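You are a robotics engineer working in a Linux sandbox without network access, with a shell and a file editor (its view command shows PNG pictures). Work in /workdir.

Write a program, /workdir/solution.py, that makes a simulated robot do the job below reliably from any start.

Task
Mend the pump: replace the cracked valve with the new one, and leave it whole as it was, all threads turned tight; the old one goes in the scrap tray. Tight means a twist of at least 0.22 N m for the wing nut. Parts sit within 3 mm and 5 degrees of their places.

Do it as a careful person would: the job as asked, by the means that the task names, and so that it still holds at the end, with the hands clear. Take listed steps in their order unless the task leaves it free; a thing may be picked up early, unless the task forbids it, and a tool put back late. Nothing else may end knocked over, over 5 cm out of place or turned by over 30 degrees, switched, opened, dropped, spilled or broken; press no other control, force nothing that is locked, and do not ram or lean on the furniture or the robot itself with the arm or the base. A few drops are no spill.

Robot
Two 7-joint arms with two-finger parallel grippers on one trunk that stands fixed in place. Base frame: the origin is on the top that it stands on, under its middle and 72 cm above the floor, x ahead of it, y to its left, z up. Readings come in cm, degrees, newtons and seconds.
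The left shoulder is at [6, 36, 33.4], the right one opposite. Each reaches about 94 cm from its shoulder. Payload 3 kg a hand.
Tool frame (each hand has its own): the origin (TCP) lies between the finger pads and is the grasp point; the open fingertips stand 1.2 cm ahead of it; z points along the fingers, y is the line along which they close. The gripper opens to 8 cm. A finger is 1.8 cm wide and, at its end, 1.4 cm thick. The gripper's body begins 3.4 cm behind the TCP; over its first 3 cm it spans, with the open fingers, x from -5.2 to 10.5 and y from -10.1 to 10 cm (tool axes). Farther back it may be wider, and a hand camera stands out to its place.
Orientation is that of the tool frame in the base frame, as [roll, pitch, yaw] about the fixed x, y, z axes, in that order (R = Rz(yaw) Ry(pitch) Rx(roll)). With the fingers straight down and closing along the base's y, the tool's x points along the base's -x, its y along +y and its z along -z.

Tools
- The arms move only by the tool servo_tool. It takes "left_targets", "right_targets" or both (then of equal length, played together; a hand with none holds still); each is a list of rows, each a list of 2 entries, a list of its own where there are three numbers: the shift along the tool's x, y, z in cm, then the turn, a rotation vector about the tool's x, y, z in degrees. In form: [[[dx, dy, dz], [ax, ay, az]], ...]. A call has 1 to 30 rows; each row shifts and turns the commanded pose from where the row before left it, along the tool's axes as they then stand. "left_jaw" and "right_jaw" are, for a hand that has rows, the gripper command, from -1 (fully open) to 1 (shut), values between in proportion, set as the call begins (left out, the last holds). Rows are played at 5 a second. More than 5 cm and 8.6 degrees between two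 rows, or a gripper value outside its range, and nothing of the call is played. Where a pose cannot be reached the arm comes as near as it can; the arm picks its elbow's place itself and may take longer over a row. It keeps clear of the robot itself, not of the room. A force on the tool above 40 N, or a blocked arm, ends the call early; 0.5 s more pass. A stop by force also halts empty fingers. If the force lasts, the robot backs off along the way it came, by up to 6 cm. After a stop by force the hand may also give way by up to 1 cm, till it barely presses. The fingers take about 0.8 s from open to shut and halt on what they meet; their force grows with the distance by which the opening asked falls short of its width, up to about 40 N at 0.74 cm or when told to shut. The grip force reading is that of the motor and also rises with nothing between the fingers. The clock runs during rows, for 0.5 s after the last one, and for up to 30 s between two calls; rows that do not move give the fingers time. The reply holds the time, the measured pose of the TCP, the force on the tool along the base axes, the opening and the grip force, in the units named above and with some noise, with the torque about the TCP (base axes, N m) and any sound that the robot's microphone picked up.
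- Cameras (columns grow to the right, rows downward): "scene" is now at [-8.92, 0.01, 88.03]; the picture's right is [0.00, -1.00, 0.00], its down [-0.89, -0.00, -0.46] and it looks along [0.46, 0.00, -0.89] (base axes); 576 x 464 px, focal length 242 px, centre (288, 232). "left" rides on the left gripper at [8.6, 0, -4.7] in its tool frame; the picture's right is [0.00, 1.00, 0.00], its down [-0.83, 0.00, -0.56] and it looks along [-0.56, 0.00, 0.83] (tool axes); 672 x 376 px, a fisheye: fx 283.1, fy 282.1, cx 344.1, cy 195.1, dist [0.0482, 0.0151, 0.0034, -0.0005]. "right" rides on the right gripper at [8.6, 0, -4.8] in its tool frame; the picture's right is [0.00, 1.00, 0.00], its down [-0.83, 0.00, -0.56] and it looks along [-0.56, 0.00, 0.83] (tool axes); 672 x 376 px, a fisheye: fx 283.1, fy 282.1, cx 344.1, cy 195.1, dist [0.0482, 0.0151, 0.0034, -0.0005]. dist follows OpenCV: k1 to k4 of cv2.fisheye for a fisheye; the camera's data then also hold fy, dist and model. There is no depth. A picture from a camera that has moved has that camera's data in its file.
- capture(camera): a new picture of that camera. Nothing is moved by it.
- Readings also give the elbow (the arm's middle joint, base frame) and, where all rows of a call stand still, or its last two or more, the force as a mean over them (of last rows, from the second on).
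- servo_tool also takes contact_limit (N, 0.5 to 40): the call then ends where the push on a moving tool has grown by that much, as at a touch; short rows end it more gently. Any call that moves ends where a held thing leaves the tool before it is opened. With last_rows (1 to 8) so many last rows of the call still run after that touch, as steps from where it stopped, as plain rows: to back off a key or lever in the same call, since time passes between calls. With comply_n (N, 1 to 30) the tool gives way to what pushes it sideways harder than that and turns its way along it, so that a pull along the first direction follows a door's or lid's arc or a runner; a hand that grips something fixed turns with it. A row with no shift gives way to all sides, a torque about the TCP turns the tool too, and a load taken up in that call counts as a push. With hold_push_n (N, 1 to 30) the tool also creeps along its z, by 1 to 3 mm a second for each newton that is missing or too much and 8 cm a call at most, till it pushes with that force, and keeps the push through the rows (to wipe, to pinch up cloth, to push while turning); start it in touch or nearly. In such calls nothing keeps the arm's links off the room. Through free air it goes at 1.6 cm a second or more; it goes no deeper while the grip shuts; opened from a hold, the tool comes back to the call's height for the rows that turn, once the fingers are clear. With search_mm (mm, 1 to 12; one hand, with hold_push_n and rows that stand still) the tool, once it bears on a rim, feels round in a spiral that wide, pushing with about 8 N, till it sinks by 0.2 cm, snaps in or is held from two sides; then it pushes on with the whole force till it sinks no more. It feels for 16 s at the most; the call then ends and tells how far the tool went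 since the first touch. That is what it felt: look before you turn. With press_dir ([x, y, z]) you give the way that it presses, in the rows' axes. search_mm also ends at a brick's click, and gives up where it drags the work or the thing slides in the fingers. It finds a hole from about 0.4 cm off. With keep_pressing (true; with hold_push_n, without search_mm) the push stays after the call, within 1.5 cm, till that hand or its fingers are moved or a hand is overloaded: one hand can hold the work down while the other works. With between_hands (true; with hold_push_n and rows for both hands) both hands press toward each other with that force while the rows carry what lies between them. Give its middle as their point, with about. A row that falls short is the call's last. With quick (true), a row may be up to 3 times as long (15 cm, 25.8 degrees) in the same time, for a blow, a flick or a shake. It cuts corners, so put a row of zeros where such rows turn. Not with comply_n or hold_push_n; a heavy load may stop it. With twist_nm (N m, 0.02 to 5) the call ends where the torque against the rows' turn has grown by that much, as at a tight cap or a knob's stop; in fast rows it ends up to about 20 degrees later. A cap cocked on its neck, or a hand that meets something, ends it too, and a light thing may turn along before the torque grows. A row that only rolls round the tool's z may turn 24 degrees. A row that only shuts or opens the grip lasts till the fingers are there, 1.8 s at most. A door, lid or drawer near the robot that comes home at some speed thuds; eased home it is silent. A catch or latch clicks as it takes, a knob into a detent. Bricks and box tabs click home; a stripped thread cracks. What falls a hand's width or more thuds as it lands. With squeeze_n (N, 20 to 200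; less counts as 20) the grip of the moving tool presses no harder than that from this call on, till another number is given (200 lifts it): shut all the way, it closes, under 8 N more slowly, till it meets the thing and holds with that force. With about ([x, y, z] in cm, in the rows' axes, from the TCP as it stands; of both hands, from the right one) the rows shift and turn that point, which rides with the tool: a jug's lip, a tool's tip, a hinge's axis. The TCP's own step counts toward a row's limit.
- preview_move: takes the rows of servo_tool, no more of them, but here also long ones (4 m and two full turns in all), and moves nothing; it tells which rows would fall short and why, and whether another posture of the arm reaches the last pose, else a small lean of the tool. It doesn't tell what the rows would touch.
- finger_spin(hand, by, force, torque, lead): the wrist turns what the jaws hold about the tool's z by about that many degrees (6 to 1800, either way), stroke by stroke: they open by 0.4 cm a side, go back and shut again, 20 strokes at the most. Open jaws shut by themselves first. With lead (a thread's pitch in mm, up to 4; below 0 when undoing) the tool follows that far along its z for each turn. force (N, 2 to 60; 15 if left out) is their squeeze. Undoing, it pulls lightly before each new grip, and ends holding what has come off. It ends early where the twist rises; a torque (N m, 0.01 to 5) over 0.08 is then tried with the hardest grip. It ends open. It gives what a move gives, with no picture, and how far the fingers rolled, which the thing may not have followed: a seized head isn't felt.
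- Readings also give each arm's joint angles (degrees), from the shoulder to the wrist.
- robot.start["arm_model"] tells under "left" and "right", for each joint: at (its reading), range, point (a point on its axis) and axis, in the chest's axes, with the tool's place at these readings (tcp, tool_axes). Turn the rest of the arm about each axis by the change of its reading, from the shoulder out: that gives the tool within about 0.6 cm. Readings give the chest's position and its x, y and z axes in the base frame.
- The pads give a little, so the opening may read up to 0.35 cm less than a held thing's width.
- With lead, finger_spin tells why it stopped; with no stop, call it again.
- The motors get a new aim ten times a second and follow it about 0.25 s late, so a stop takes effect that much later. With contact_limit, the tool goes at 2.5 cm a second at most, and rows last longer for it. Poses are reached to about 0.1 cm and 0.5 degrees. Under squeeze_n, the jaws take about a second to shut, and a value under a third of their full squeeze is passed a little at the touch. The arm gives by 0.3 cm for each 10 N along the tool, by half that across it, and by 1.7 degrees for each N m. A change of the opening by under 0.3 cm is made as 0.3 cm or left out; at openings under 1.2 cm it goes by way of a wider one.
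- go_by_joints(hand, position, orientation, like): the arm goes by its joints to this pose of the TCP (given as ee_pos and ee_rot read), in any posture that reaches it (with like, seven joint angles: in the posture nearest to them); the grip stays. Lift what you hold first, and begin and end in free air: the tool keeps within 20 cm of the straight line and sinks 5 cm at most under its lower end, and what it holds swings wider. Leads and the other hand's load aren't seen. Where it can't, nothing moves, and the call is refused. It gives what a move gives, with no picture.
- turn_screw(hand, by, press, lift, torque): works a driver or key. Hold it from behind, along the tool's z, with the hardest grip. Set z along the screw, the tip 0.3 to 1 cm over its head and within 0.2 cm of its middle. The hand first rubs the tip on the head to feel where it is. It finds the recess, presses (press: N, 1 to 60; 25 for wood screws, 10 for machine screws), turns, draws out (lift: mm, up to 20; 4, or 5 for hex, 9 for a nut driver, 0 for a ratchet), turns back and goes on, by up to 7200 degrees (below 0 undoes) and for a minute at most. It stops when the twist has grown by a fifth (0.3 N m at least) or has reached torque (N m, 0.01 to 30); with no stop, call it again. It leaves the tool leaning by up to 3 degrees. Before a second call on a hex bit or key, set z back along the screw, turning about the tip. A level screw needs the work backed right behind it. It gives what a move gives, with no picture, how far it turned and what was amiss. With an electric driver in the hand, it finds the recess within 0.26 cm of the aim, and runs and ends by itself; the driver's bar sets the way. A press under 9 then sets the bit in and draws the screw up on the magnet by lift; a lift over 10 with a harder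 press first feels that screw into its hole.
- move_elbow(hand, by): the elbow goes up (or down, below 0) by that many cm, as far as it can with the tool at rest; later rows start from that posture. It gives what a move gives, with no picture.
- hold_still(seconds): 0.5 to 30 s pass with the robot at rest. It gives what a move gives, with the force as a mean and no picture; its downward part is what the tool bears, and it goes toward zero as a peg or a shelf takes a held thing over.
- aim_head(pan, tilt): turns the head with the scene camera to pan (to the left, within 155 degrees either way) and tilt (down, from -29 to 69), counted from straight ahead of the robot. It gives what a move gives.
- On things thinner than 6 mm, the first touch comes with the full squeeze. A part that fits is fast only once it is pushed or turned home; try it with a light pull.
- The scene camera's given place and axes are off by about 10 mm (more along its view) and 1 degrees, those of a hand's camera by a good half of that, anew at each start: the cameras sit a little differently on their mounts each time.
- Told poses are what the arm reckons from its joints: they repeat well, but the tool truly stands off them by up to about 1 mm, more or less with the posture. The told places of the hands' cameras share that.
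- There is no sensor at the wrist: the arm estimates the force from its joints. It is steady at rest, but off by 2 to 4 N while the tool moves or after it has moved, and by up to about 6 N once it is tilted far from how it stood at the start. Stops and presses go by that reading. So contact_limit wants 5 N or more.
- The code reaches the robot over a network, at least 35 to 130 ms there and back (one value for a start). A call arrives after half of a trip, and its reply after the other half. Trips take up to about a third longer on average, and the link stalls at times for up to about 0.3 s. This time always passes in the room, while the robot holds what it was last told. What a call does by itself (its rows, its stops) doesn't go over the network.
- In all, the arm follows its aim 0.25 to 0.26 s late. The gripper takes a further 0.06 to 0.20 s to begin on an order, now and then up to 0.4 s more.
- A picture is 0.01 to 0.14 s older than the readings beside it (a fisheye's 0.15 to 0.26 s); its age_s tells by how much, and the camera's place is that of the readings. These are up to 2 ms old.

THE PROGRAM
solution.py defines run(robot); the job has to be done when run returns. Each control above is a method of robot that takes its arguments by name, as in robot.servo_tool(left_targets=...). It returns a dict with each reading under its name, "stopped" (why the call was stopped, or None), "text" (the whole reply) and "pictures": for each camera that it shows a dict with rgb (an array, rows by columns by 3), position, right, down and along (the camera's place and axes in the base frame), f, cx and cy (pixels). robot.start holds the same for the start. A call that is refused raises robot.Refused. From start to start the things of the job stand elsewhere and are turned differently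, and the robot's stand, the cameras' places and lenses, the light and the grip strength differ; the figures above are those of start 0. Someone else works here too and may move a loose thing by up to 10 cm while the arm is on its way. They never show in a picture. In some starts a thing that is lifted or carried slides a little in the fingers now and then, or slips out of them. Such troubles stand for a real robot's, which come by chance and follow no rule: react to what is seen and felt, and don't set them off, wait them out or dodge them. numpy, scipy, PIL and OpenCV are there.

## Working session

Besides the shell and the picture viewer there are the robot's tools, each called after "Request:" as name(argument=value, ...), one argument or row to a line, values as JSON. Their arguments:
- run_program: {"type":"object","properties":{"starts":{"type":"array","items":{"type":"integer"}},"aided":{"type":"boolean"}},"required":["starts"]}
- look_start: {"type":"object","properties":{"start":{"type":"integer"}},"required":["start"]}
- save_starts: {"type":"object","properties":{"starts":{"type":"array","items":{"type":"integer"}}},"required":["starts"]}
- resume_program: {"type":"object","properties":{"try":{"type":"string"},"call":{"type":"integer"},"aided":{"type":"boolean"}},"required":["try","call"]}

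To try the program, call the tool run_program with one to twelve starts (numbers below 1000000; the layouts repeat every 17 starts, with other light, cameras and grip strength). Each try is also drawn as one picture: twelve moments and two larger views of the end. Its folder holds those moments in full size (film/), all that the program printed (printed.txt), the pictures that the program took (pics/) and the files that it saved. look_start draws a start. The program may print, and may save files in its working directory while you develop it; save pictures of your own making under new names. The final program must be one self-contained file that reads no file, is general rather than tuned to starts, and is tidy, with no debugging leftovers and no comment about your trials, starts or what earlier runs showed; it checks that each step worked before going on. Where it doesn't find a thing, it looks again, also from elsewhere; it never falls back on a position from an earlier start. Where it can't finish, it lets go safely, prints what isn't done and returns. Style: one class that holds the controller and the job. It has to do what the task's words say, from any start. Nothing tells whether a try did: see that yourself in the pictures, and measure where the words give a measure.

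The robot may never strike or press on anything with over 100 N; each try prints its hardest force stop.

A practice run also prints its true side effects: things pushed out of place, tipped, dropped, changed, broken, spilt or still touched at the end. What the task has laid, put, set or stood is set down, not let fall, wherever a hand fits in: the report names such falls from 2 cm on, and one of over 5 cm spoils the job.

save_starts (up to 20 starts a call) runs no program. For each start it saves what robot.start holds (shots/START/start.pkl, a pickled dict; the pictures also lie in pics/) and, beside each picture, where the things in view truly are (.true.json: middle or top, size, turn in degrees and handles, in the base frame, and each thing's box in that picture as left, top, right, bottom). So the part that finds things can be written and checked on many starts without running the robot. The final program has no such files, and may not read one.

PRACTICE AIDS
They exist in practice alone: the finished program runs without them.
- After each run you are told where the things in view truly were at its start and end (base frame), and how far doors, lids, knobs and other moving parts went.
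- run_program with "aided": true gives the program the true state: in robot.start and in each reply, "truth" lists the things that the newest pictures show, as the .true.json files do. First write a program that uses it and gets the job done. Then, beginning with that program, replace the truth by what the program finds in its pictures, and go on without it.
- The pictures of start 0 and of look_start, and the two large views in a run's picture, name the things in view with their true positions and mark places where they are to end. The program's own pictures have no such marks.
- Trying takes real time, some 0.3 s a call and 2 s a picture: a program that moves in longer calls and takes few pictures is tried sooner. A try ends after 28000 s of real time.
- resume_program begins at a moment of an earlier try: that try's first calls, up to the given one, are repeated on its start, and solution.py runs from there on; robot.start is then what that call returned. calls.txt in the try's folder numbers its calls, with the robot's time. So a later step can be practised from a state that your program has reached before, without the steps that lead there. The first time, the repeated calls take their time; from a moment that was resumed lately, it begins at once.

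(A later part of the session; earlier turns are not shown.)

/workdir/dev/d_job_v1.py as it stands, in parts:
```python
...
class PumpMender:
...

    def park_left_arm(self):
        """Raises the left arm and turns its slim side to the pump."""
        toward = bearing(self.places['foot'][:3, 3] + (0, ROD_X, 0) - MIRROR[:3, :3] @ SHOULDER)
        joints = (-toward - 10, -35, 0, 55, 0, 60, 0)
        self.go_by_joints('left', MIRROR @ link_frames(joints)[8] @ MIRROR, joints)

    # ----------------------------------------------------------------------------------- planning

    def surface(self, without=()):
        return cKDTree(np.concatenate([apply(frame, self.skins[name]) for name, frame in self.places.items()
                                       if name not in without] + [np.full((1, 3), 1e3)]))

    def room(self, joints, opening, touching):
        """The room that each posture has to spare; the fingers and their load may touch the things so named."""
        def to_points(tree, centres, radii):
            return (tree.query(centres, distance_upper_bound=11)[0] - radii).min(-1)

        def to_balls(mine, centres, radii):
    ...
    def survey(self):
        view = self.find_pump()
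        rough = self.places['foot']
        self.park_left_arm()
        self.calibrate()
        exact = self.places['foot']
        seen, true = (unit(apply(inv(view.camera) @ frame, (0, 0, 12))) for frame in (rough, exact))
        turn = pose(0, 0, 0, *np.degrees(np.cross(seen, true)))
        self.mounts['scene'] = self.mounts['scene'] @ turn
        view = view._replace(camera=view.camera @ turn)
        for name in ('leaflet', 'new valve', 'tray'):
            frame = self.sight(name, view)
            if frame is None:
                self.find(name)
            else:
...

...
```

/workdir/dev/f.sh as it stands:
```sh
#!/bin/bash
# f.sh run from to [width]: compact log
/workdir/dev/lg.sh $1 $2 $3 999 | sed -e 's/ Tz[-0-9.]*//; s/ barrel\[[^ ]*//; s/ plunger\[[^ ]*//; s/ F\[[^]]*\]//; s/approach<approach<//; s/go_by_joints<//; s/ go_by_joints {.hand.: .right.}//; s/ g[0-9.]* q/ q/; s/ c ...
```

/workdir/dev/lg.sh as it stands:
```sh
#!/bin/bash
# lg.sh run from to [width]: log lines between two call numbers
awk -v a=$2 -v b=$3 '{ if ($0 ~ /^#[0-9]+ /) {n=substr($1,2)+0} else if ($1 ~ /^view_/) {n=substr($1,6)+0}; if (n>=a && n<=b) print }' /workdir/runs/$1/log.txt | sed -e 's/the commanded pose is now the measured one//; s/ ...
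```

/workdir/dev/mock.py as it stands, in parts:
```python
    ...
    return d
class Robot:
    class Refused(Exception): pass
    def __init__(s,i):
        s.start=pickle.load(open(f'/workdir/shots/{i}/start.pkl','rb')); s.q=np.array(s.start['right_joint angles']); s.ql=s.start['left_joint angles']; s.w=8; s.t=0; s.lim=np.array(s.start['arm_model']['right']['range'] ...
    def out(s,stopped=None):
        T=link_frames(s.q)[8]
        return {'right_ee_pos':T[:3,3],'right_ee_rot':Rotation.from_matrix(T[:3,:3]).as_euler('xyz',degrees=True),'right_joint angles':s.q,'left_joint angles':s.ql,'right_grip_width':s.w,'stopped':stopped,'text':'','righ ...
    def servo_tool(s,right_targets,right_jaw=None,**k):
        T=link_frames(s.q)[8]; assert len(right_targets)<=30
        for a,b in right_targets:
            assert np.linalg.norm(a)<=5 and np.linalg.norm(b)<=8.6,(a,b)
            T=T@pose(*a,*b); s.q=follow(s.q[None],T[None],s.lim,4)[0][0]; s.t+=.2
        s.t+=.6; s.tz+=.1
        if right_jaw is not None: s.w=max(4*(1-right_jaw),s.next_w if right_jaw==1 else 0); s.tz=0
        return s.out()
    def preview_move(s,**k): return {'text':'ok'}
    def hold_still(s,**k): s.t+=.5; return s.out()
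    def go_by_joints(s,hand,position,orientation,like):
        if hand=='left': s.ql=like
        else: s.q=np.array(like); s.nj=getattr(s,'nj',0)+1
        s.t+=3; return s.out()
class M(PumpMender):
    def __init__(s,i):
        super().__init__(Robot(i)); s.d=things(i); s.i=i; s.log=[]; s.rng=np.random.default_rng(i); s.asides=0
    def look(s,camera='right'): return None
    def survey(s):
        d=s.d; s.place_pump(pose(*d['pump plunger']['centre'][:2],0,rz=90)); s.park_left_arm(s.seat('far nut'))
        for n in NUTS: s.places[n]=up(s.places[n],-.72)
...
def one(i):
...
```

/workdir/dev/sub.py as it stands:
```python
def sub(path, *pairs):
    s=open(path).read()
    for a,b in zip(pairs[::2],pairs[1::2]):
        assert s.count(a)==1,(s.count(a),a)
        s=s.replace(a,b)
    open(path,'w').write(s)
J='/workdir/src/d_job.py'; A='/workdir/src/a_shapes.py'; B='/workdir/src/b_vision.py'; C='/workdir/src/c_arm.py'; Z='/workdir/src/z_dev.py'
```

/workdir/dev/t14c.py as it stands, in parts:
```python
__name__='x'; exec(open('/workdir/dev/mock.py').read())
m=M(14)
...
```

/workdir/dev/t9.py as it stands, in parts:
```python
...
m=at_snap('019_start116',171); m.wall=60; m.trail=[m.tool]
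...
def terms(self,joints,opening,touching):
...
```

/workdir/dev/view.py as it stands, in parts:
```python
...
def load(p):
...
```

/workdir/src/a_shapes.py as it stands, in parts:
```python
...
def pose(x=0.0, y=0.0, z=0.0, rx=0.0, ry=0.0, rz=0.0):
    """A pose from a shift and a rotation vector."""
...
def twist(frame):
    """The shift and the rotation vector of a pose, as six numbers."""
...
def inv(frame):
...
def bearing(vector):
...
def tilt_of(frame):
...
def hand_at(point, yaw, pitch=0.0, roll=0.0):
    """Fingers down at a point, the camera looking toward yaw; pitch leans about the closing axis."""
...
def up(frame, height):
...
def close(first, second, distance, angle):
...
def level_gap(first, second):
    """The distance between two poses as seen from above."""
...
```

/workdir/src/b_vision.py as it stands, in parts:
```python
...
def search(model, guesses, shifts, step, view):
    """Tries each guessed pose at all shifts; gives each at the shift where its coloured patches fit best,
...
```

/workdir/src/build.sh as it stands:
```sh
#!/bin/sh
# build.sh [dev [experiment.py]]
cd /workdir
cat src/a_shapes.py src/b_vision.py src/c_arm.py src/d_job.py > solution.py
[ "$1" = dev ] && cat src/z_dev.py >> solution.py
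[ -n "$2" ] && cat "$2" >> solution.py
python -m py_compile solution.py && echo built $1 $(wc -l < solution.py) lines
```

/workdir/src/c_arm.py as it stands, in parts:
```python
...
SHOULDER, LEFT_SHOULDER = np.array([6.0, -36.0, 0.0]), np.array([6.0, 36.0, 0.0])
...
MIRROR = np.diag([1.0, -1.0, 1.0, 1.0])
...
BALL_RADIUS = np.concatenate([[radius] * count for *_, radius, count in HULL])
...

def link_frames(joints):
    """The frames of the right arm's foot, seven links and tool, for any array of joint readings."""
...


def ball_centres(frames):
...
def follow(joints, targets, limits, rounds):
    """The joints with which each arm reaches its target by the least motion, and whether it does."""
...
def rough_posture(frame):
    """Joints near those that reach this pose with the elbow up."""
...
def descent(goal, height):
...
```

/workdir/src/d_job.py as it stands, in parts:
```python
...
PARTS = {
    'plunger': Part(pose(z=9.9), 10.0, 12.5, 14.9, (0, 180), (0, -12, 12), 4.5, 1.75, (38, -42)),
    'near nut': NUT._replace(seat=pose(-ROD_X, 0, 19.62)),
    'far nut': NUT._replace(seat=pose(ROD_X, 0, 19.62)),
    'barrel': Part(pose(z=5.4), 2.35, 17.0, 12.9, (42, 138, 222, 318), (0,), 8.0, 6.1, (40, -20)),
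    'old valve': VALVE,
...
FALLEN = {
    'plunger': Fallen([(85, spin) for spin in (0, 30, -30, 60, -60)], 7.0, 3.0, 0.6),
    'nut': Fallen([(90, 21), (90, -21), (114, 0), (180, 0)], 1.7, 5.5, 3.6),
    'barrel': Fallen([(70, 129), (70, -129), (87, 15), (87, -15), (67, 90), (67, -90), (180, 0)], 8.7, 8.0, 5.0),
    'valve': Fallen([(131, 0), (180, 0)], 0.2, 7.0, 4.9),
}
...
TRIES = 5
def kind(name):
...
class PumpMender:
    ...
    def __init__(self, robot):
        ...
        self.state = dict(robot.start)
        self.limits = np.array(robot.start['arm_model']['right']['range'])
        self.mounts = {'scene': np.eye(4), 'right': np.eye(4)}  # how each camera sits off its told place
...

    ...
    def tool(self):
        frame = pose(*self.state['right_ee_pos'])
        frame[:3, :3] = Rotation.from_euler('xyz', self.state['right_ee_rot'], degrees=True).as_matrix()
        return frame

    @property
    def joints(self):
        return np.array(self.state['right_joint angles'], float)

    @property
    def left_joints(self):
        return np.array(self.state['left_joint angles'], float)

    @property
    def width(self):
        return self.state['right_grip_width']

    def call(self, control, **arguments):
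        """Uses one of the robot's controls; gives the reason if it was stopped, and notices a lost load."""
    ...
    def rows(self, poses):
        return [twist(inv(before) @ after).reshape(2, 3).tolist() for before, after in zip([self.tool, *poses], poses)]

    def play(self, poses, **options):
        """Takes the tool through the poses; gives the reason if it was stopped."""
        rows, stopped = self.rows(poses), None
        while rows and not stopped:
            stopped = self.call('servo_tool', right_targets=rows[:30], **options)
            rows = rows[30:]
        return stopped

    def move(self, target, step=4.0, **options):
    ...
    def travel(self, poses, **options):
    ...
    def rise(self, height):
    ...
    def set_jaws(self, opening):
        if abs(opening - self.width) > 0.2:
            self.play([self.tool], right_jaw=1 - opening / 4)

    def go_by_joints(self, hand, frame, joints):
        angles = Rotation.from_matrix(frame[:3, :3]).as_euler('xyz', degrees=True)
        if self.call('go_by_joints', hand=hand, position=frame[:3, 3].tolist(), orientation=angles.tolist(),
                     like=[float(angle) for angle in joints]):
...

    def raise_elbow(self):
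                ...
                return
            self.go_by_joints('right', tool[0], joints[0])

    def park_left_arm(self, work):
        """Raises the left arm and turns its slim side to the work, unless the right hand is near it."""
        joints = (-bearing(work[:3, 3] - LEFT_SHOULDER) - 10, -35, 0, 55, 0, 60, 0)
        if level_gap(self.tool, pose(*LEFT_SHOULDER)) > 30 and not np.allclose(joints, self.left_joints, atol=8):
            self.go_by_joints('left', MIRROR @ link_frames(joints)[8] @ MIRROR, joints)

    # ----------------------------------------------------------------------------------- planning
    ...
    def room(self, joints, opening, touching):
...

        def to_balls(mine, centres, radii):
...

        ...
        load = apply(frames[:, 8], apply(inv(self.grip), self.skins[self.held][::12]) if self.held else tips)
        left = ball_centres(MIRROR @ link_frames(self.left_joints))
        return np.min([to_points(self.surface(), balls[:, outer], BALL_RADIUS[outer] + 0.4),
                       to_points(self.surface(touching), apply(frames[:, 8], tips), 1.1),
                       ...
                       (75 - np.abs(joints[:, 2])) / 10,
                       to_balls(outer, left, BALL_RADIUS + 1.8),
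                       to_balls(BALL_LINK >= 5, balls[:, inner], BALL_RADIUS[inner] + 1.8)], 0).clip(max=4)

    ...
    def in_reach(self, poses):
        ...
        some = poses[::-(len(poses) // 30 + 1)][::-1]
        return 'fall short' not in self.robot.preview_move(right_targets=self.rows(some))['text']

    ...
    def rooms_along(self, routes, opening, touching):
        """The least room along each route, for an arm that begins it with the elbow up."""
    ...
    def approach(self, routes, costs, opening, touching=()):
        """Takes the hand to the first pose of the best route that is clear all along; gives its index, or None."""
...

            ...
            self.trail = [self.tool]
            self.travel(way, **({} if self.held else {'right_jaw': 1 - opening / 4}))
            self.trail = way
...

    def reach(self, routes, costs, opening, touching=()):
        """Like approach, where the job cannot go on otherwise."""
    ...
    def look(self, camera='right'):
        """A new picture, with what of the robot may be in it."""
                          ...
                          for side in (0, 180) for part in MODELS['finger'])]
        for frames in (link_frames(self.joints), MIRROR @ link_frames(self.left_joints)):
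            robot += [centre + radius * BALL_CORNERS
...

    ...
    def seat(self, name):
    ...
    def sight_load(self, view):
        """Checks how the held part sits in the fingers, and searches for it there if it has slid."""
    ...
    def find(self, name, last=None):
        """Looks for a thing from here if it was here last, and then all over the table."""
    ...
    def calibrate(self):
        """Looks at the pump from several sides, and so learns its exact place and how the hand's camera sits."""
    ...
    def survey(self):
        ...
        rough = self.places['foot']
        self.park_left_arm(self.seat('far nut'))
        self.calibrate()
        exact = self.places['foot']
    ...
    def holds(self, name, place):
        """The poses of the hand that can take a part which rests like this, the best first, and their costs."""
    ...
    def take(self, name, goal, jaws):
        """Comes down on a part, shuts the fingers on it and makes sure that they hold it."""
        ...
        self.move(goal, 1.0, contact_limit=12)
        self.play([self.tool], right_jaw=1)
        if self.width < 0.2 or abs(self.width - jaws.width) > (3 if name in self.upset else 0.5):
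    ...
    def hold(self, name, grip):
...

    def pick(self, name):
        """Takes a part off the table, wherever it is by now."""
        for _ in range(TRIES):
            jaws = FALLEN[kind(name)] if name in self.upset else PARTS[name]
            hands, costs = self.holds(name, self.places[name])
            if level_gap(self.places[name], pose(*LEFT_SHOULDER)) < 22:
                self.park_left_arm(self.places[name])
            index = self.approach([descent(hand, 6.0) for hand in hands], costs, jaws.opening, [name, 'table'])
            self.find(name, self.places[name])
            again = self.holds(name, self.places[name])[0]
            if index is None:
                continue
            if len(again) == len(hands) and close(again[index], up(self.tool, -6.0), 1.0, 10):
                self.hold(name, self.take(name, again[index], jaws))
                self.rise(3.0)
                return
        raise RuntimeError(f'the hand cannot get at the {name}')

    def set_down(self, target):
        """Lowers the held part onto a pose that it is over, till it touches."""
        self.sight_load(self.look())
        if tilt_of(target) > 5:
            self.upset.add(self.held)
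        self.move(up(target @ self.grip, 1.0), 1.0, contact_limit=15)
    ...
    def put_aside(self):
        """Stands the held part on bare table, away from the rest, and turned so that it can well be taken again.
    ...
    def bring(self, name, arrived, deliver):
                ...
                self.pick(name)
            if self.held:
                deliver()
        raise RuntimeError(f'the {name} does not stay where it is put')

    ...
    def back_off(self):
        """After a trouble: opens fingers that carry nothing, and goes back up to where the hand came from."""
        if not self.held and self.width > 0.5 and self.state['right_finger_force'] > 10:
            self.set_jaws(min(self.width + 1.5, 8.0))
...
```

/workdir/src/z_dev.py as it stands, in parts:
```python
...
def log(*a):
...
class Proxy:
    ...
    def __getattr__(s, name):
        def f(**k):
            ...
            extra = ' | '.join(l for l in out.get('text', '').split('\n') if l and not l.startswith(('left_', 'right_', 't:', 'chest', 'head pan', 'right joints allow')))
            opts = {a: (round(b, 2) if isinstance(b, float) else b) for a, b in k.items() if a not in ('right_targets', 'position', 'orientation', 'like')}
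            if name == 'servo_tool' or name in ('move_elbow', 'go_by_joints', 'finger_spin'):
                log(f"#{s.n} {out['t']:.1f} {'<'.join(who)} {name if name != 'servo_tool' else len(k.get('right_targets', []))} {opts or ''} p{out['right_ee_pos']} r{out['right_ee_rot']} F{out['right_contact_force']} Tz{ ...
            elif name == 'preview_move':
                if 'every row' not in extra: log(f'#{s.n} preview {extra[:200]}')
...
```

```bash
cd /workdir; export OMP_NUM_THREADS=1; tail -3 runs/020_start116/log.txt | cut -c1-250; cat > /tmp/e.py <<'EOF'
exec(open('/workdir/dev/t9.py').read().split("if __name__")[0])
P=m.places['new valve']
out=L('/workdir/runs/020_start116/nook.pkl'); n=0
for w,r,t in out:
    h=hand_at(P[:3,3]+(0,0,2.35),*w); q=follow(np.array([rough_posture(h)]),h[None],m.limits,30)[0]
    g=re.search(r'row ([\d, ]+) \(row \d+: ([^;]*); short by ([\d.]+)',t)
    n+=1
    if n<25 or not g: print(w,round(r,1),terms(m,q,3.8,()),(g.group(1),g.group(2)[-20:],g.group(3)) if g else 'OK')
print(out[0][2])
EOF
python /tmp/e.py | cut -c1-200 | head -70
```

```text
#173 255.6 approach<approach<reach 15 {'right_jaw': 0.05} p[3.98, 16.04, 35.86] r[-179.9, 9.9, -60.1] F[1.4, -1.2, 0.2] Tz-0.11 w3.81 g0.1 q[ 71 -11  19 128  10  54 -35]  
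      reach [ 4. 16. 36.] yaw 120 lean [ -0. -10.] room 1.1 of 1 cpu 0.3
END 255.6 cpu 2.736584997 MB 151Traceback (most recent call last):
  File "/tmp/e.py", line 1, in <module>
    exec(open('/workdir/dev/t9.py').read().split("if __name__")[0])
    ~~~~^^^^^^^^^^^^^^^^^^^^^^^^^^^^^^^^^^^^^^^^^^^^^^^^^^^^^^^^^^^
  File "<string>", line 1
    exec(open('/workdir/dev/t3.py').read().split("
                                                 ^
SyntaxError: unterminated string literal (detected at line 1)
```

```bash
cd /workdir; export OMP_NUM_THREADS=1; sed -i "1s/.*/exec(open('\/workdir\/dev\/t9.py').read().rsplit('if __name__',1)[0])/" /tmp/e.py; python /tmp/e.py | cut -c1-200 | head -70
```

```text
[ 0.33 22.21  0.    0.    0.   11.53] [12.02 14.95 -0.   -0.   -0.   90.06] [ 50.9 -35.2  -0.2  55.4   2.4  59.8  -1. ] ['foot'] {'foot': array([12.02, 14.95]), 'leaflet': array([33.19, 36.89]), 'new 
(120, -15, 0) -0.2 things 1.0(L8) mast 0.5(L5) left 1.6(L8-L0) ('1, 2, 3, 4, 5, 6, 7, 8, 9, 10', 'd meet the other arm', '2.4')
(120, -20, 0) -0.2 things 0.2(L7) mast 0.9(L5) left 2.0(L8-L0) ('1, 2, 3, 4, 5, 6, 7, 8, 9, 10', "eet the robot's body", '1.8')
(110, -20, 0) -0.4 things 0.1(L7) mast -0.7(L5) left 1.9(L8-L0) ('1, 2, 3, 4, 5, 6, 7, 8, 9, 10', "eet the robot's body", '2.3')
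(110, -15, 0) -0.4 things 0.4(L7) mast -0.5(L5) left 1.4(L8-L0) ('1, 2, 3, 4, 5, 6, 7, 8, 9, 10', "eet the robot's body", '2.3')
(110, -25, 0) -0.4 things -0.0(L8) mast -0.5(L5) left 2.4(L8-L0) ('1, 2, 3, 4, 5, 6, 7, 8, 9, 10', "eet the robot's body", '3.0')
(120, -15, -5) -0.5 things 0.6(L8) mast 2.4(L5) left 1.3(L8-L0) ('1, 2, 3, 4, 5, 6, 7, 8, 9, 10', 'd meet the other arm', '2.5')
(120, -25, 5) -0.6 things -0.0(L8) mast -0.9(L5) left 2.7(L8-L0) ('1, 2, 3, 4, 5, 6, 7, 8, 9, 10', "eet the robot's body", '3.4')
(120, -20, -5) -0.6 things -0.2(L7) mast 3.0(L5) left 1.8(L8-L0) ('1, 2, 3, 4, 5, 6, 7, 8, 9, 10', 'd meet the other arm', '2.0')
(120, -20, -10) -0.6 things -0.2(L7) mast 4.7(L6) left 1.5(L8-L0) ('1, 2, 3, 4, 5, 6, 7, 8, 9, 10', 'd meet the other arm', '2.3')
(100, -25, -5) -0.6 things -0.2(L8) mast -0.2(L5) left 2.2(L8-L0) ('1, 2, 3, 4, 5, 6, 7, 8, 9, 10', "eet the robot's body", '3.0')
(90, -15, -5) -0.7 things 0.2(L8) mast -0.7(L5) left 1.1(L8-L0) ('1, 2, 3, 4, 5, 6, 7, 8, 9, 10', "eet the robot's body", '2.3')
(110, -30, 0) -0.7 things -0.2(L8) mast -1.0(L6) left 2.9(L8-L0) ('1, 2, 3, 4, 5, 6, 7, 8, 9, 10', "eet the robot's body", '2.9')
(100, -15, -5) -0.7 things -0.3(L7) mast 0.3(L5) left 1.1(L8-L0) ('1, 2, 3, 4, 5, 6, 7, 8, 9, 10', 'd meet the other arm', '2.0')
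(120, -10, 0) -0.7 things 1.1(L8) mast 0.5(L5) left 1.1(L8-L0) ('1, 2, 3, 4, 5, 6, 7, 8, 9, 10', 'd meet the other arm', '2.8')
(100, -20, -5) -0.7 things -0.3(L8) mast -0.0(L5) left 1.7(L8-L0) ('1, 2, 3, 4, 5, 6, 7, 8, 9, 10', "eet the robot's body", '2.0')
(110, -15, -5) -0.7 things -0.3(L7) mast 1.4(L5) left 1.2(L8-L0) ('1, 2, 3, 4, 5, 6, 7, 8, 9, 10', 'd meet the other arm', '2.4')
(130, -15, 5) -0.7 things -0.3(L8) mast -0.4(L5) left 1.2(L8-L0) ('1, 2, 3, 4, 5, 6, 7, 8, 9, 10', "eet the robot's body", '2.3')
(120, -15, -10) -0.8 things 0.2(L8) mast 3.9(L5) left 1.0(L8-L0) ('1, 2, 3, 4, 5, 6, 7, 8, 9, 10', 'd meet the other arm', '2.7')
(100, -30, -5) -0.8 things -0.4(L8) mast -1.1(L6) left 2.7(L8-L0) ('1, 2, 3, 4, 5, 6, 7, 8, 9, 10', "eet the robot's body", '3.4')
(130, -20, 5) -0.8 things -0.4(L8) mast 0.3(L5) left 1.6(L8-L0) ('1, 2, 3, 4, 5, 6, 7, 8, 9, 10', "eet the robot's body", '2.3')
(120, -10, 5) -0.9 things 1.5(L8) mast -1.2(L5) left 1.2(L8-L0) ('1, 2, 3, 4, 5, 6, 7, 8, 9, 10', "eet the robot's body", '3.4')
(70, -10, -5) -0.9 things 0.0(L8) mast -1.0(L5) left 0.9(L8-L0) ('1, 2, 3, 4, 5, 6, 7, 8, 9, 10', 'd meet the other arm', '3.0')
(120, -25, 0) -0.9 things -0.5(L7) mast 0.9(L6) left 2.5(L8-L0) ('1, 2, 3, 4, 5, 6, 7, 8, 9, 10', "eet the robot's body", '3.0')
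(110, -10, 0) -0.9 things 1.1(L7) mast -0.1(L5) left 0.9(L8-L0) ('1, 2, 3, 4, 5, 6, 7, 8, 9, 10', 'd meet the other arm', '2.8')
right hand would fall short: row 1, 2, 3, 4, 5, 6, 7, 8, 9, 10 (row 1: the arm would meet the other arm; short by 2.4 cm and 1.0 degrees; no clear posture reaches the last pose from here; it does with
```

```bash
cd /workdir; export OMP_NUM_THREADS=1; cat > /tmp/e.py <<'EOF'
exec(open('/workdir/dev/t9.py').read().rsplit('if __name__',1)[0])
print(L('/workdir/runs/020_start116/nook.pkl')[0][2])
m.places={k:MIRROR@v@MIRROR for k,v in m.places.items()}
m.state['left_joint angles']=[-20,-35,0,55,0,60,0]
P=m.places['new valve']; ways=list(product(range(0,360,15),range(-60,71,10),range(-50,51,10)))
hs=[hand_at(P[:3,3]+(0,0,2.35),*w) for w in ways]
rooms=m.rooms_along([descent(h,6.0) for h in hs],3.8,['new valve','table'])
for k in np.argsort(-rooms)[:16]:
    q=follow(np.array([rough_posture(hs[k])]),hs[k][None],m.limits,30)[0]
    print(ways[k],round(180-tilt_of(hs[k])),rooms[k].round(1),q[0].round(),terms(m,q,3.8,()))
st=L('/workdir/shots/14/start.pkl'); print(st['arm_model']['left']['range'],st['arm_model']['right']['range']); print(st['arm_model']['left']['axis'],st['arm_model']['right']['axis'],st['left_joint angles'],st['right_joint angles'])
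EOF
python /tmp/e.py | cut -c1-600 | head -70
```

```text
[ 0.33 22.21  0.    0.    0.   11.53] [12.02 14.95 -0.   -0.   -0.   90.06] [ 50.9 -35.2  -0.2  55.4   2.4  59.8  -1. ] ['foot'] {'foot': array([12.02, 14.95]), 'leaflet': array([33.19, 36.89]), 'new valve': array([ 0.33, 22.21]), 'tray': array([16.79, -4.27]), 'plunger': array([ 37.92, -39.95]), 'near nut': array([33.99,  0.02]), 'far nut': array([34.  , -8.12]), 'barrel': array([ 51.57, -22.19]), 'old valve': array([16.69, -3.94])}
right hand would fall short: row 1, 2, 3, 4, 5, 6, 7, 8, 9, 10 (row 1: the arm would meet the other arm; short by 2.4 cm and 1.0 degrees; no clear posture reaches the last pose from here; it does with the tool turned by [14.0, -4.0, -3.0] degrees about the base axes)
(90, 40, 20) 45 1.2 [116.  15.  -2. 167.  -2.  43.  26.] things 1.9(L8) mast 1.5(L6) left 31.0(L6-L2)
(105, 40, 20) 45 1.0 [125.  15.  -5. 167. -10.  43.  25.] things 2.6(L8) mast 5.4(L6) left 33.2(L4-L3)
(120, 50, 0) 50 0.3 [117.  18.  -2. 163.  -4.  49.  -1.] things 1.2(L8) mast 2.2(L6) left 30.9(L4-L3)
(120, 50, 10) 51 0.3 [126.  18.  -5. 163.  -9.  49.  10.] things 2.2(L8) mast 3.6(L6) left 32.3(L4-L3)
(135, 50, -10) 51 0.3 [119.  18.  -1. 163.  -6.  50. -12.] things 1.7(L8) mast 2.4(L7) left 31.0(L4-L3)
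(105, 50, 10) 51 0.3 [116.  18.  -2. 162.  -1.  50.  11.] things 0.7(L8) mast 1.0(L6) left 30.0(L6-L0)
(60, 40, 20) 45 0.1 [ 99.  15.   4. 168.  16.  42.  27.] things 1.6(L8) mast -0.2(L6) left 26.9(L6-L2)
(120, 50, 20) 54 0.1 [134.  20.  -8. 162. -13.  51.  19.] things 2.1(L8) mast 5.3(L6) left 33.6(L4-L3)
(105, 50, 20) 54 0.1 [124.  20.  -5. 161.  -6.  53.  20.] things 2.1(L8) mast 2.0(L6) left 31.3(L6-L0)
(150, 50, -20) 54 0.1 [121.  20.  -1. 161.  -8.  53. -22.] things 2.1(L8) mast 1.3(L7) left 31.1(L4-L3)
(150, 40, -20) 45 -0.0 [117.  15.  -1. 167.  -7.  43. -27.] things 2.1(L8) mast 2.1(L7) left 32.1(L4-L3)
(45, 40, 30) 50 -0.1 [ 96.  18.   4. 165.  17.  48.  37.] things 1.0(L8) mast -0.2(L6) left 26.0(L6-L2)
(105, 40, 30) 50 -0.1 [134.  18.  -8. 165. -14.  47.  35.] things 2.5(L8) mast 8.1(L7) left 34.0(L4-L3)
(165, 40, -30) 50 -0.1 [120.  18.  -1. 164.  -9.  49. -37.] things 2.5(L8) mast 1.5(L7) left 31.6(L4-L3)
(90, 40, 30) 50 -0.1 [125.  18.  -5. 164.  -6.  49.  35.] things 2.5(L8) mast 3.2(L6) left 32.0(L4-L3)
(60, 50, 10) 51 -0.3 [ 87.  18.   7. 165.  22.  48.  13.] things 0.1(L8) mast 1.0(L6) left 26.3(L6-L2)
[[-164.0, 164.0], [-99.0, 99.0], [-164.0, 164.0], [6.0, 174.0], [-164.0, 164.0], [-33.0, 179.0], [-209.0, 119.0]] [[-164.0, 164.0], [-99.0, 99.0], [-164.0, 164.0], [6.0, 174.0], [-164.0, 164.0], [-33.0, 179.0], [-209.0, 119.0]]
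[[0.0, 0.0, -1.0], [0.0303, 0.9995, 0.0], [0.7553, -0.0229, -0.655], [-0.0215, 0.998, -0.0598], [-0.9996, -0.0225, -0.0156], [-0.0225, 0.9997, 0.0004], [0.0014, -0.0004, 1.0]] [[0.0, 0.0, 1.0], [-0.5927, 0.8054, 0.0], [0.0021, 0.0016, 1.0], [-0.6557, 0.755, 0.0002], [0.7481, 0.6498, -0.1347], [-0.6558, 0.7549, -0.0005], [0.0001, -0.0005, -1.0]] [1.7, -49.1, -4.5, 138.1, -3.4, 91.0, -1.3] [36.4, 0.2, 4.6, 97.6, 0.0, 82.3, 41.0]
```

```bash
cd /workdir; export OMP_NUM_THREADS=1; cp src/d_job.py dev/d_job_v3.py; cat > /tmp/e.py <<'EOF'
exec(open('/workdir/dev/sub.py').read())
sub(J,
"""        self.limits = np.array(""","""        self.hand, self.other_hand = 'right', 'left'
        self.limits = np.array(""",
"""        frame = pose(*self.state['right_ee_pos'])
        frame[:3, :3] = Rotation.from_euler('xyz', self.state['right_ee_rot'], degrees=True).as_matrix()
        return frame
""","""        frame = pose(*self.state[f'{self.hand}_ee_pos'])
        frame[:3, :3] = Rotation.from_euler('xyz', self.state[f'{self.hand}_ee_rot'], degrees=True).as_matrix()
        return sided(self.hand, frame)
""",
"self.state['right_joint angles']","self.state[f'{self.hand}_joint angles']",
"""    def left_joints(self):
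        return np.array(self.state['left_joint angles'], float)
""","""    def other_joints(self):
        return np.array(self.state[f'{self.other_hand}_joint angles'], float)
""",
"self.state['right_grip_width']","self.state[f'{self.hand}_grip_width']",
"""        return [twist(inv(before) @ after).reshape(2, 3).tolist() for before, after in zip([self.tool, *poses], poses)]

    def play(self, poses, **options):
        \"\"\"Takes the tool through the poses; gives the reason if it was stopped.\"\"\"
        rows, stopped = self.rows(poses), None
        while rows and not stopped:
            stopped = self.call('servo_tool', right_targets=rows[:30], **options)
            rows = rows[30:]
        return stopped
""","""        return [twist(sided(self.hand, inv(before) @ after)).reshape(2, 3).tolist()
                for before, after in zip([self.tool, *poses], poses)]

    def play(self, poses, opening=None, **options):
        \"\"\"Takes the tool through the poses, and the jaws to an opening; gives the reason if it was stopped.\"\"\"
        rows, stopped = self.rows(poses), None
        if opening is not None:
            options[f'{self.hand}_jaw'] = 1 - opening / 4
        while rows and not stopped:
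            stopped = self.call('servo_tool', **{f'{self.hand}_targets': rows[:30]}, **options)
            rows = rows[30:]
        return stopped
""",
"self.play([self.tool], right_jaw=1 - opening / 4)","self.play([self.tool], opening)",
"""    def go_by_joints(self, hand, frame, joints):
""","""    def go_by_joints(self, hand, frame, joints):
        frame = sided(hand, frame)
""",
"self.go_by_joints('right', tool[0], joints[0])","self.go_by_joints(self.hand, tool[0], joints[0])",
"""    def park_left_arm(self, work):
        \"\"\"Raises the left arm and turns its slim side to the work, unless the right hand is near it.\"\"\"
        joints = (-bearing(work[:3, 3] - LEFT_SHOULDER) - 10, -35, 0, 55, 0, 60, 0)
        if level_gap(self.tool, pose(*LEFT_SHOULDER)) > 30 and not np.allclose(joints, self.left_joints, atol=8):
            self.go_by_joints('left', MIRROR @ link_frames(joints)[8] @ MIRROR, joints)
""","""    def park_left_arm(self):
        \"\"\"Raises the left arm and turns its slim side to the pump.\"\"\"
        joints = (-bearing(self.seat('far nut')[:3, 3] - LEFT_SHOULDER) - 10, -35, 0, 55, 0, 60, 0)
        self.go_by_joints('left', link_frames(joints)[8], joints)

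    def change_hands(self):
        \"\"\"Draws the working arm aside and lets the other one take over. The left arm is the mirror image of
        the right one, so while it works, all poses are kept mirrored.\"\"\"
        self.reach([[hand_at((36, -26, z), yaw)] for z in (42, 48) for yaw in range(0, 360, 45)], [0] * 16, self.width)
        self.hand, self.other_hand = self.other_hand, self.hand
        for poses in (self.places, self.released):
            poses.update({name: sided('left', frame) @ pose(rz=180) for name, frame in poses.items()})
        self.bare = self.bare * (1, -1, 1)
        self.trail = [self.tool]
        if self.hand == 'right':
            self.park_left_arm()
""",
"""        left = ball_centres(MIRROR @ link_frames(self.left_joints))
""","""        other = ball_centres(MIRROR @ link_frames(self.other_joints))
""",
"to_balls(outer, left, BALL_RADIUS + 1.8)","to_balls(outer, other, BALL_RADIUS + 1.8)",
"self.robot.preview_move(right_targets=self.rows(some))['text']","self.robot.preview_move(**{f'{self.hand}_targets': self.rows(some)})['text']",
"self.travel(way, **({} if self.held else {'right_jaw': 1 - opening / 4}))","self.travel(way, opening=None if self.held else opening)",
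"MIRROR @ link_frames(self.left_joints)):","MIRROR @ link_frames(self.other_joints)):",
"""        self.park_left_arm(self.seat('far nut'))
        self.calibrate()""","""        self.park_left_arm()
        self.calibrate()""",
"""        self.park_left_arm(self.seat('far nut'))
        ways =""","""        ways =""",
"self.play([self.tool], right_jaw=1)","self.play([self.tool], opening=0)",
"self.state['right_finger_force']","self.state[f'{self.hand}_finger_force']",
"""        self.sight_load(self.look())
        if tilt_of(target)""","""        if self.hand == 'right':
            self.sight_load(self.look())
        if tilt_of(target)""",
"""        for _ in range(TRIES):
            if name in self.released:
""","""        for _ in range(TRIES):
            if self.hand == 'left':
                if self.held:
                    self.put_aside()
                self.change_hands()
            if name in self.released:
""",
"""            if self.held:
                deliver()
""","""            if self.held and self.hand == 'right':
                deliver()
""")
s=open(J).read(); a=s.index("    def pick(self, name):"); b=s.index("    def set_down(self")
s=s[:a]+'''    def pick(self, name):
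        """Takes a part off the table, wherever it is by now. If the right hand has no way to it even after
        a second look, the left one takes it where it was last seen."""
        stuck = 0
        for _ in range(TRIES):
            if stuck == 2:
                self.change_hands()
            jaws = FALLEN[kind(name)] if name in self.upset else PARTS[name]
            hands, costs = self.holds(name, self.places[name])
            index = self.approach([descent(hand, 6.0) for hand in hands], costs, jaws.opening, [name, 'table'])
            stuck += index is None
            if self.hand == 'right':
                self.find(name, self.places[name])
            elif index is None:
                break
            again = self.holds(name, self.places[name])[0]
            if index is not None and len(again) == len(hands) and close(again[index], up(self.tool, -6.0), 1.0, 10):
                self.hold(name, self.take(name, again[index], jaws))
                self.rise(3.0)
                return
        raise RuntimeError(f'the hand cannot get at the {name}')

'''+s[b:]
open(J,'w').write(s)
sub(C,'''def link_frames(joints):''','''def sided(hand, frame):
    """A pose as it is for the right hand, or mirrored for the left one."""
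    return frame if hand == 'right' else MIRROR @ frame @ MIRROR


def link_frames(joints):''')
sub(Z,"""if name == 'servo_tool' or name in ('move_elbow', 'go_by_joints', 'finger_spin'):
                log(f"#{s.n} {out['t']:.1f} {'<'.join(who)} {name if name != 'servo_tool' else len(k.get('right_targets', []))} {opts or ''} p{out['right_ee_pos']} r{out['right_ee_rot']} F{out['right_contact_force']} Tz{out['right_ft_torque'][2]} w{out['right_grip_width']} g{out['right_finger_force']} q{np.round(out['right_joint angles']).astype(int)}""",
"""if name == 'servo_tool' or name in ('move_elbow', 'go_by_joints', 'finger_spin'):
                h = DEV.hand
                log(f"#{s.n} {out['t']:.1f} {'<'.join(who)} {name if name != 'servo_tool' else len(k.get(h + '_targets', []))} {opts or ''} p{out[h + '_ee_pos']} r{out[h + '_ee_rot']} F{out[h + '_contact_force']} Tz{out[h + '_ft_torque'][2]} w{out[h + '_grip_width']} g{out[h + '_finger_force']} q{np.round(out[h + '_joint angles']).astype(int)}""",
"('right_targets', 'position'","('right_targets', 'left_targets', 'position'")
M='/workdir/dev/mock.py'
s=open(M).read(); a=s.index("class Robot:"); b=s.index("class M(")
s=s[:a]+'''class Robot:
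    class Refused(Exception): pass
    def __init__(s,i):
        s.start=pickle.load(open(f'/workdir/shots/{i}/start.pkl','rb')); s.q={h:np.array(s.start[h+'_joint angles']) for h in ('left','right')}; s.w={'left':8,'right':8}; s.t=0; s.lim=np.array(s.start['arm_model']['right']['range']); s.next_w=0; s.tz=0
    def out(s,stopped=None):
        o={'stopped':stopped,'text':''}
        for h in s.q:
            T=sided(h,link_frames(s.q[h])[8])
            o.update({h+'_ee_pos':T[:3,3],h+'_ee_rot':Rotation.from_matrix(T[:3,:3]).as_euler('xyz',degrees=True),h+'_joint angles':s.q[h],h+'_grip_width':s.w[h],h+'_contact_force':[0,0,0],h+'_ft_torque':[0,0,s.tz],h+'_finger_force':0})
        return o
    def servo_tool(s,**k):
        h='left' if 'left_targets' in k else 'right'; rows=k[h+'_targets']; jaw=k.get(h+'_jaw')
        T=sided(h,link_frames(s.q[h])[8]); assert len(rows)<=30
        for a,b in rows:
            assert np.linalg.norm(a)<=5 and np.linalg.norm(b)<=8.6,(a,b)
            T=T@pose(*a,*b); s.q[h]=follow(s.q[h][None],sided(h,T)[None],s.lim,4)[0][0]; s.t+=.2
        s.t+=.6; s.tz+=.1
        if jaw is not None: s.w[h]=max(4*(1-jaw),s.next_w if jaw==1 else 0); s.tz=0
        return s.out()
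    def preview_move(s,**k): return {'text':'ok'}
    def hold_still(s,**k): s.t+=.5; return s.out()
    def go_by_joints(s,hand,position,orientation,like):
        s.q[hand]=np.array(like); s.nj=getattr(s,'nj',0)+1; assert np.linalg.norm(sided(hand,link_frames(like)[8])[:3,3]-position)<.5
        s.t+=3; return s.out()
'''+s[b:].replace("s.park_left_arm(s.seat('far nut'))","s.park_left_arm()")
open(M,'w').write(s)
EOF
python /tmp/e.py; python dev/mock.py 14 -v 2>&1 | cut -c1-200 | sed -n '15,32p;$p'
```

```text
   scrap      old valve [17.1 -4.4  2.7] yaw 135->135 lean [0. 0.] room 1.6 q [ 79.  -5.  -9. 168.  -3.  17. -62.] t 210 cpu 1.0
   pick       None      NONE best room -0.0
   pick       None      NONE best room -0.0
   change_hands None      [ 36. -26.  42.] yaw 45->45 lean [0. 0.] room 4.0 q [ 41. -47. -17. 145. -13.  81. -13.] t 219 cpu 0.3
   pick       None      [  0.3 -22.4   2.4] yaw 129->129 lean [-0. 50.] room 0.3 q [123.   2.  -3. 167.  -8.  60.  -2.] t 237 cpu 0.4
   put_aside  new valve [ 36.  -10.1   2.6] yaw 70->70 lean [ 0.  43.7] room 1.3 q [ 53.  26.  -6. 127. -14.  69. -13.] t 258 cpu 4.5
   change_hands None      [ 36. -26.  42.] yaw 45->45 lean [0. 0.] room 4.0 q [ 41. -47. -17. 145. -12.  81. -13.] t 267 cpu 0.2
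   pick       None      [36.  10.   2.4] yaw 52->52 lean [ -9.7 -20.2] room 2.3 q [ 60.  24.   4. 132.  66.   4. -52.] t 274 cpu 1.2
   put_aside  new valve [34.   8.   2.4] yaw 52->52 lean [ -9.7 -20.2] room 2.3 q [ 51.  26.  15. 133.  80.  -1. -68.] t 280 cpu 3.7
   pick       None      [34.   8.   2.4] yaw 122->122 lean [-0.  0.] room 1.4 q [ 70.  22. -11. 133.   9.  26. -71.] t 288 cpu 1.9
   insert     new valve [12.  15.   7.3] yaw 132->132 lean [ 0. -0.] room 0.9 q [ 86.   1.  -3. 132.   0.  48. -49.] t 295 cpu 0.3
   pick       None      [ 34.6 -22.1  12.9] yaw 122->122 lean [-0.  0.] room 0.9 q [ 26. -26.  -0. 170.  -0.  37. -96.] t 313 cpu 0.3
   insert     barrel    [12.  15.  18.3] yaw 132->132 lean [-0. -0.] room 2.3 q [ 83.  -7.   0. 123.   0.  64. -49.] t 331 cpu 0.4
   pick       None      [40.9 -4.   1.5] yaw 100->100 lean [0. 0.] room 2.1 q [ 60.  18. -15. 142.  13.  21. -67.] t 344 cpu 0.4
   insert     far nut   [12.  21.4 21.1] yaw 155->83 lean [-0. -0.] room 1.0 q [ 87.  10.  -3. 118.   1.  52. -71.] t 352 cpu 0.6
   dip        None      [ 9.8 23.  21.6] yaw 95->95 lean [  0. -10.] room 1.1 q [ 87.   6.  -3. 126.   4.  38. -14.] t 361 cpu 0.7
   pick       None      [33.9  0.   1.5] yaw 80->80 lean [ 0. -0.] room 2.1 q [ 66.  16. -12. 145.  10.  20. -35.] t 398 cpu 0.3
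   insert     near nut  [12.   8.6 21.1] yaw 80->8 lean [-0. -0.] room 3.2 q [ 83. -10.  -0. 143.  -0.  47.   2.] t 406 cpu 0.4
14 ok 549 worst 0.3 reposes 32 qmax3 24 asides 6 none [] cpu 31
```

```bash
cd /workdir; src/build.sh dev
```

```text
built dev 1530 lines
```

Request:
resume_program(
  try="runs/019_start116",
  call=171,
  aided=true,
)

```text
start 116: the program ran to its end; ended at 784 s after 355 calls; force stops 0; side effects: none; picture: runs/021_start116/film.png
truly, at the start (base frame, cm): new valve middle [0.3, 22.4, 1.1], turned -159.0 degrees; pump barrel middle [8.9, 15.0, 12.6], turned -90.0 degrees; pump plunger middle [12.0, 15.0, 17.9], turned -90.0 degrees; wing nut middle [12.0, 21.4, 20.1], turned -90.0 degrees; wing nut middle [12.0, 8.6, 20.1], turned -90.0 degrees; scrap top [17.1, -4.4, 0.4], turned -5.0 degrees; leaflet middle [33.8, 37.0, 13.3], turned -74.0 degrees
truly, at the end (base frame, cm): pump barrel middle [9.0, 15.0, 12.7], turned -90.0 degrees; pump plunger middle [12.1, 15.0, 17.9], turned -90.0 degrees; wing nut middle [12.0, 21.4, 20.1], turned 129.0 degrees; wing nut middle [12.0, 8.6, 20.1], turned 62.0 degrees; cracked valve middle [16.9, -4.0, 1.5], turned -87.0 degrees; scrap top [17.1, -4.4, 0.4], turned -5.0 degrees
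The pump is mended.
```

```bash
cd /workdir; grep -n "===\|!!!\|STOP\|preview" runs/021_start116/log.txt | cut -c1-170; dev/f.sh 021_start116 171 215 170 | grep -v locate | head -70
```

```text
1:=== put in the new valve (snap_171) t=251.3 cpu=1
63:#228 349.5 set_down<put_aside<insert 5 {'contact_limit': 6} p[42.06, -1.98, 2.46] r[168.2, 20.4, -92.7] F[-1.0, -0.2, -0.1] Tz-0.05 w2.58 g32.6 q[ 11  32  29 136  35  
99:#259 386.1 insert<bring<go 7 {'contact_limit': 7} p[12.11, 15.0, 7.33] r[-179.8, 0.1, -41.7] F[0.0, -1.7, 0.3] Tz0.01 w2.49 g32.5 q[ 59  24  22 134 -20  25 -41] STOP s
111:=== put in the barrel (snap_265) t=392.4 cpu=25
154:=== put in the far nut (snap_300) t=434.4 cpu=28
178:#320 458.2 insert<bring<go 6 {'contact_limit': 7} p[12.11, 21.39, 21.84] r[-178.5, 0.1, -26.2] F[1.3, -1.7, -1.3] Tz-0.16 w1.5 g33.1 q[ 85  12  -1 121   0  45 -70] ST
179:#321 474.5 insert<bring<go 1 {'hold_push_n': 8, 'search_mm': 3, 'press_dir': [0.001745328365898309, 0.02617690843811129, 0.999655802410769]} p[12.11, 21.32, 21.03] r[
191:=== run the far nut down (snap_327) t=479.0 cpu=30
214:=== put in the near nut (snap_344) t=538.6 cpu=32
238:#364 561.6 insert<bring<go 6 {'contact_limit': 7} p[12.01, 8.54, 21.45] r[-179.1, 0.0, -101.4] F[0.3, -0.8, -0.2] Tz-0.01 w1.47 g33.3 q[ 71  -6  12 145   1  41   3] S
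250:=== run the near nut down (snap_370) t=566.1 cpu=35
264:#382 617.9 crank<run_down<go 30 {'contact_limit': 10} p[9.49, 7.39, 21.43] r[180.0, 0.0, -85.3] F[0.6, -0.5, -1.3] Tz-0.04 w0.0 g26.0 q[ 71  -9  15 148   3  41 -12] S
272:=== tighten the near nut (snap_386) t=621.4 cpu=36
336:=== tighten the far nut (snap_439) t=681.4 cpu=38
361:=== tighten the near nut (snap_458) t=703.8 cpu=39
387:=== put in the plunger (snap_478) t=725.4 cpu=40
446:=== clear the hand (snap_525) t=782.5 cpu=45
 view_173 right new[0.3,22.4,1.1]/-159/0 nut[34.0,-8.0,1.2]/100/0 nut[34.0,0.1,1.2]/80/0 cra[16.9,-4.0,1.5]/-87/0
 sight new valve [ 0.09 22.25 0. ] yaw 6 tilt 0 
 reach NONE of 1261 best room 0.0
 view_175 right new[0.3,22.4,1.1]/-159/0 nut[34.0,-8.0,1.2]/100/0 nut[34.0,0.1,1.2]/80/0 cra[16.9,-4.0,1.5]/-87/0
 sight new valve [-0.37 21.95 0. ] yaw 20 tilt 0 
#177 263.1 reach 15 {jaw-0.07} p[36.01,-25.94,42.05] r[-180.0,-0.2,-135.1] w4.29 q[ 27 -45 -6 145 -5 80 -22] 
 reach [ 36. -26. 42.] yaw 45 lean [0. 0.] room 4.0 of 16
#180 270.6 pick 30 {'left_jaw': 0.05} p[1.08,15.34,27.13] r[173.6,-23.8,64.4] w3.78 q[ 81 -50 30 165 9 83 -23] left joints allow a turn about the tool's z of: [240.0,-180
#181 272.6 pick 7 {'left_jaw': 0.05} p[-0.36,21.92,8.37] r[179.8,-49.9,49.6] w3.78 q[ 70 5 50 166 -12 62 2] left joints allow a turn about the tool's z of: [250.0,-110.0]
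#182 273.8 raise_elbow<approach go_by_joints {'hand': 'left'} p[-0.38,21.95,8.37] r[179.8,-49.9,49.7] w3.78 q[ 77 4 43 166 -11 61 1] 
#183 274.8 raise_elbow<approach go_by_joints {'hand': 'left'} p[-0.37,21.94,8.38] r[179.8,-49.9,49.7] w3.78 q[ 84 4 36 166 -11 61 0] 
#184 276.0 raise_elbow<approach go_by_joints {'hand': 'left'} p[-0.39,21.94,8.38] r[179.8,-49.9,49.7] w3.78 q[ 95 3 26 166 -10 61 0] 
#185 277.3 raise_elbow<approach go_by_joints {'hand': 'left'} p[-0.41,21.94,8.39] r[179.9,-49.9,49.6] w3.78 q[119 3 3 166 -8 61 -2] 
 reach [ -0.37 -21.95 2.35] yaw 130 lean [-0. 50.] room 0.3 of 1261
#187 278.4 move<take<pick 2 p[-0.29,21.97,5.3] r[179.9,-50.0,49.6] w3.78 q[118 11 3 165 -10 55 0] left joints allow a turn about the tool's z of: [20.0,-120.0]
#188 280.2 move<take<pick 3 {lim12} p[-0.43,21.91,2.39] r[179.8,-49.9,49.7] w3.78 q[121 18 0 163 -10 49 0] left joints allow a turn about the tool's z of: [20.0,-100.0]
#189 281.2 take<pick<bring 1 {'left_jaw': 1.0} p[-0.42,21.91,2.41] r[179.8,-49.9,49.7] w2.46 q[121 18 0 163 -10 49 0] left joints allow a turn about the tool's z of: [20.
#190 282.2 move<rise<pick 2 p[-0.4,21.95,5.4] r[179.9,-49.9,49.6] w2.46 q[120 10 1 165 -9 55 -1] left joints allow a turn about the tool's z of: [210.0,-120.0]
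#192 294.5 reach 30 p[16.35,10.18,63.28] r[165.4,28.2,98.2] w2.46 q[ 95 -61 -6 130 -24 85 9] left joints allow a turn about the tool's z of: [250.0,-190.0]
#193 298.5 reach 17 p[35.93,9.02,6.61] r[179.8,-43.5,110.2] w2.46 q[ 82 32 -33 126 1 68 -24] left joints allow a turn about the tool's z of: [200.0,-160.0]
#194 299.8 raise_elbow<approach go_by_joints {'hand': 'left'} p[35.98,9.04,6.65] r[179.9,-43.7,110.0] w2.46 q[ 66 28 -18 126 -8 68 -17] 
#195 301.0 raise_elbow<approach go_by_joints {'hand': 'left'} p[35.95,8.99,6.58] r[179.7,-43.4,110.4] w2.46 q[ 53 27 -4 125 -14 69 -12] 
 reach [35.97 -9.1 2.67] yaw 70 lean [ 0.11 43.66] room 1.3 of 2754
#197 302.9 move<set_down<put_aside 3 {lim15} p[35.92,9.13,3.69] r[179.7,-43.7,110.1] w2.46 q[ 52 31 -4 124 -14 66 -11] left joints allow a turn about the tool's z of: [23
#198 304.5 set_down<put_aside<bring 5 {lim6} p[35.99,9.11,2.71] r[179.7,-43.9,110.1] w2.46 q[ 52 33 -4 124 -14 66 -11] left joints allow a turn about the tool's z of: [23
#199 305.8 set_jaws<let_go<set_down 1 {'left_jaw': -0.06} p[35.99,9.14,2.61] r[179.7,-43.9,110.1] w4.26 q[ 52 33 -4 124 -14 66 -11] left joints allow a turn about the too
#200 307.2 move<let_go<set_down 4 p[37.41,5.27,6.94] r[179.8,-43.9,110.1] w4.26 q[ 53 31 -3 117 -13 74 -12] left joints allow a turn about the tool's z of: [230.0,-160.0]
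#202 312.3 reach 21 {'left_jaw': -0.06} p[36.06,26.13,41.9] r[-179.8,0.1,134.9] w4.26 q[ 34 -46 -12 145 -9 80 -18] left joints allow a turn about the tool's z of: [250.0,
 reach [ 36. -26. 42.] yaw 45 lean [0. 0.] room 4.0 of 16
#204 315.8 park_left_arm<change_hands go_by_joints {'hand': 'left'} p[35.96,-25.94,42.02] r[-179.9,-0.3,-135.1] w4.29 q[ 27 -45 -6 145 -5 80 -22] 
 view_206 right new[35.7,9.7,1.1]/-100/0 nut[34.0,-8.0,1.2]/100/0 nut[34.0,0.1,1.2]/80/0 cra[16.9,-4.0,1.5]/-87/0
 sight new valve [35.33 8.16 2.04] yaw 162 tilt 180 upset
#208 322.3 pick 17 {jaw-0.75} p[35.36,8.16,8.26] r[-179.7,0.1,-107.9] w6.99 q[ 49 22 7 131 -6 27 -11] 
 reach [35.33 8.16 2.24] yaw 72 lean [0. 0.] room 1.2 of 104
 view_211 right new[35.7,9.7,1.1]/-100/0 nut[34.0,-8.0,1.2]/100/0 nut[34.0,0.1,1.2]/80/0 cra[16.9,-4.0,1.5]/-87/0
 sight new valve [35.68 9.64 0. ] yaw 82 tilt 0 
#213 328.8 pick 11 {jaw0.05} p[35.77,9.63,8.3] r[169.4,19.6,-129.4] w3.81 q[ 35 25 24 138 28 -2 -26] 
 reach [35.68 9.64 2.35] yaw 54 lean [ -9.69 -20.15] room 2.2 of 1261
```

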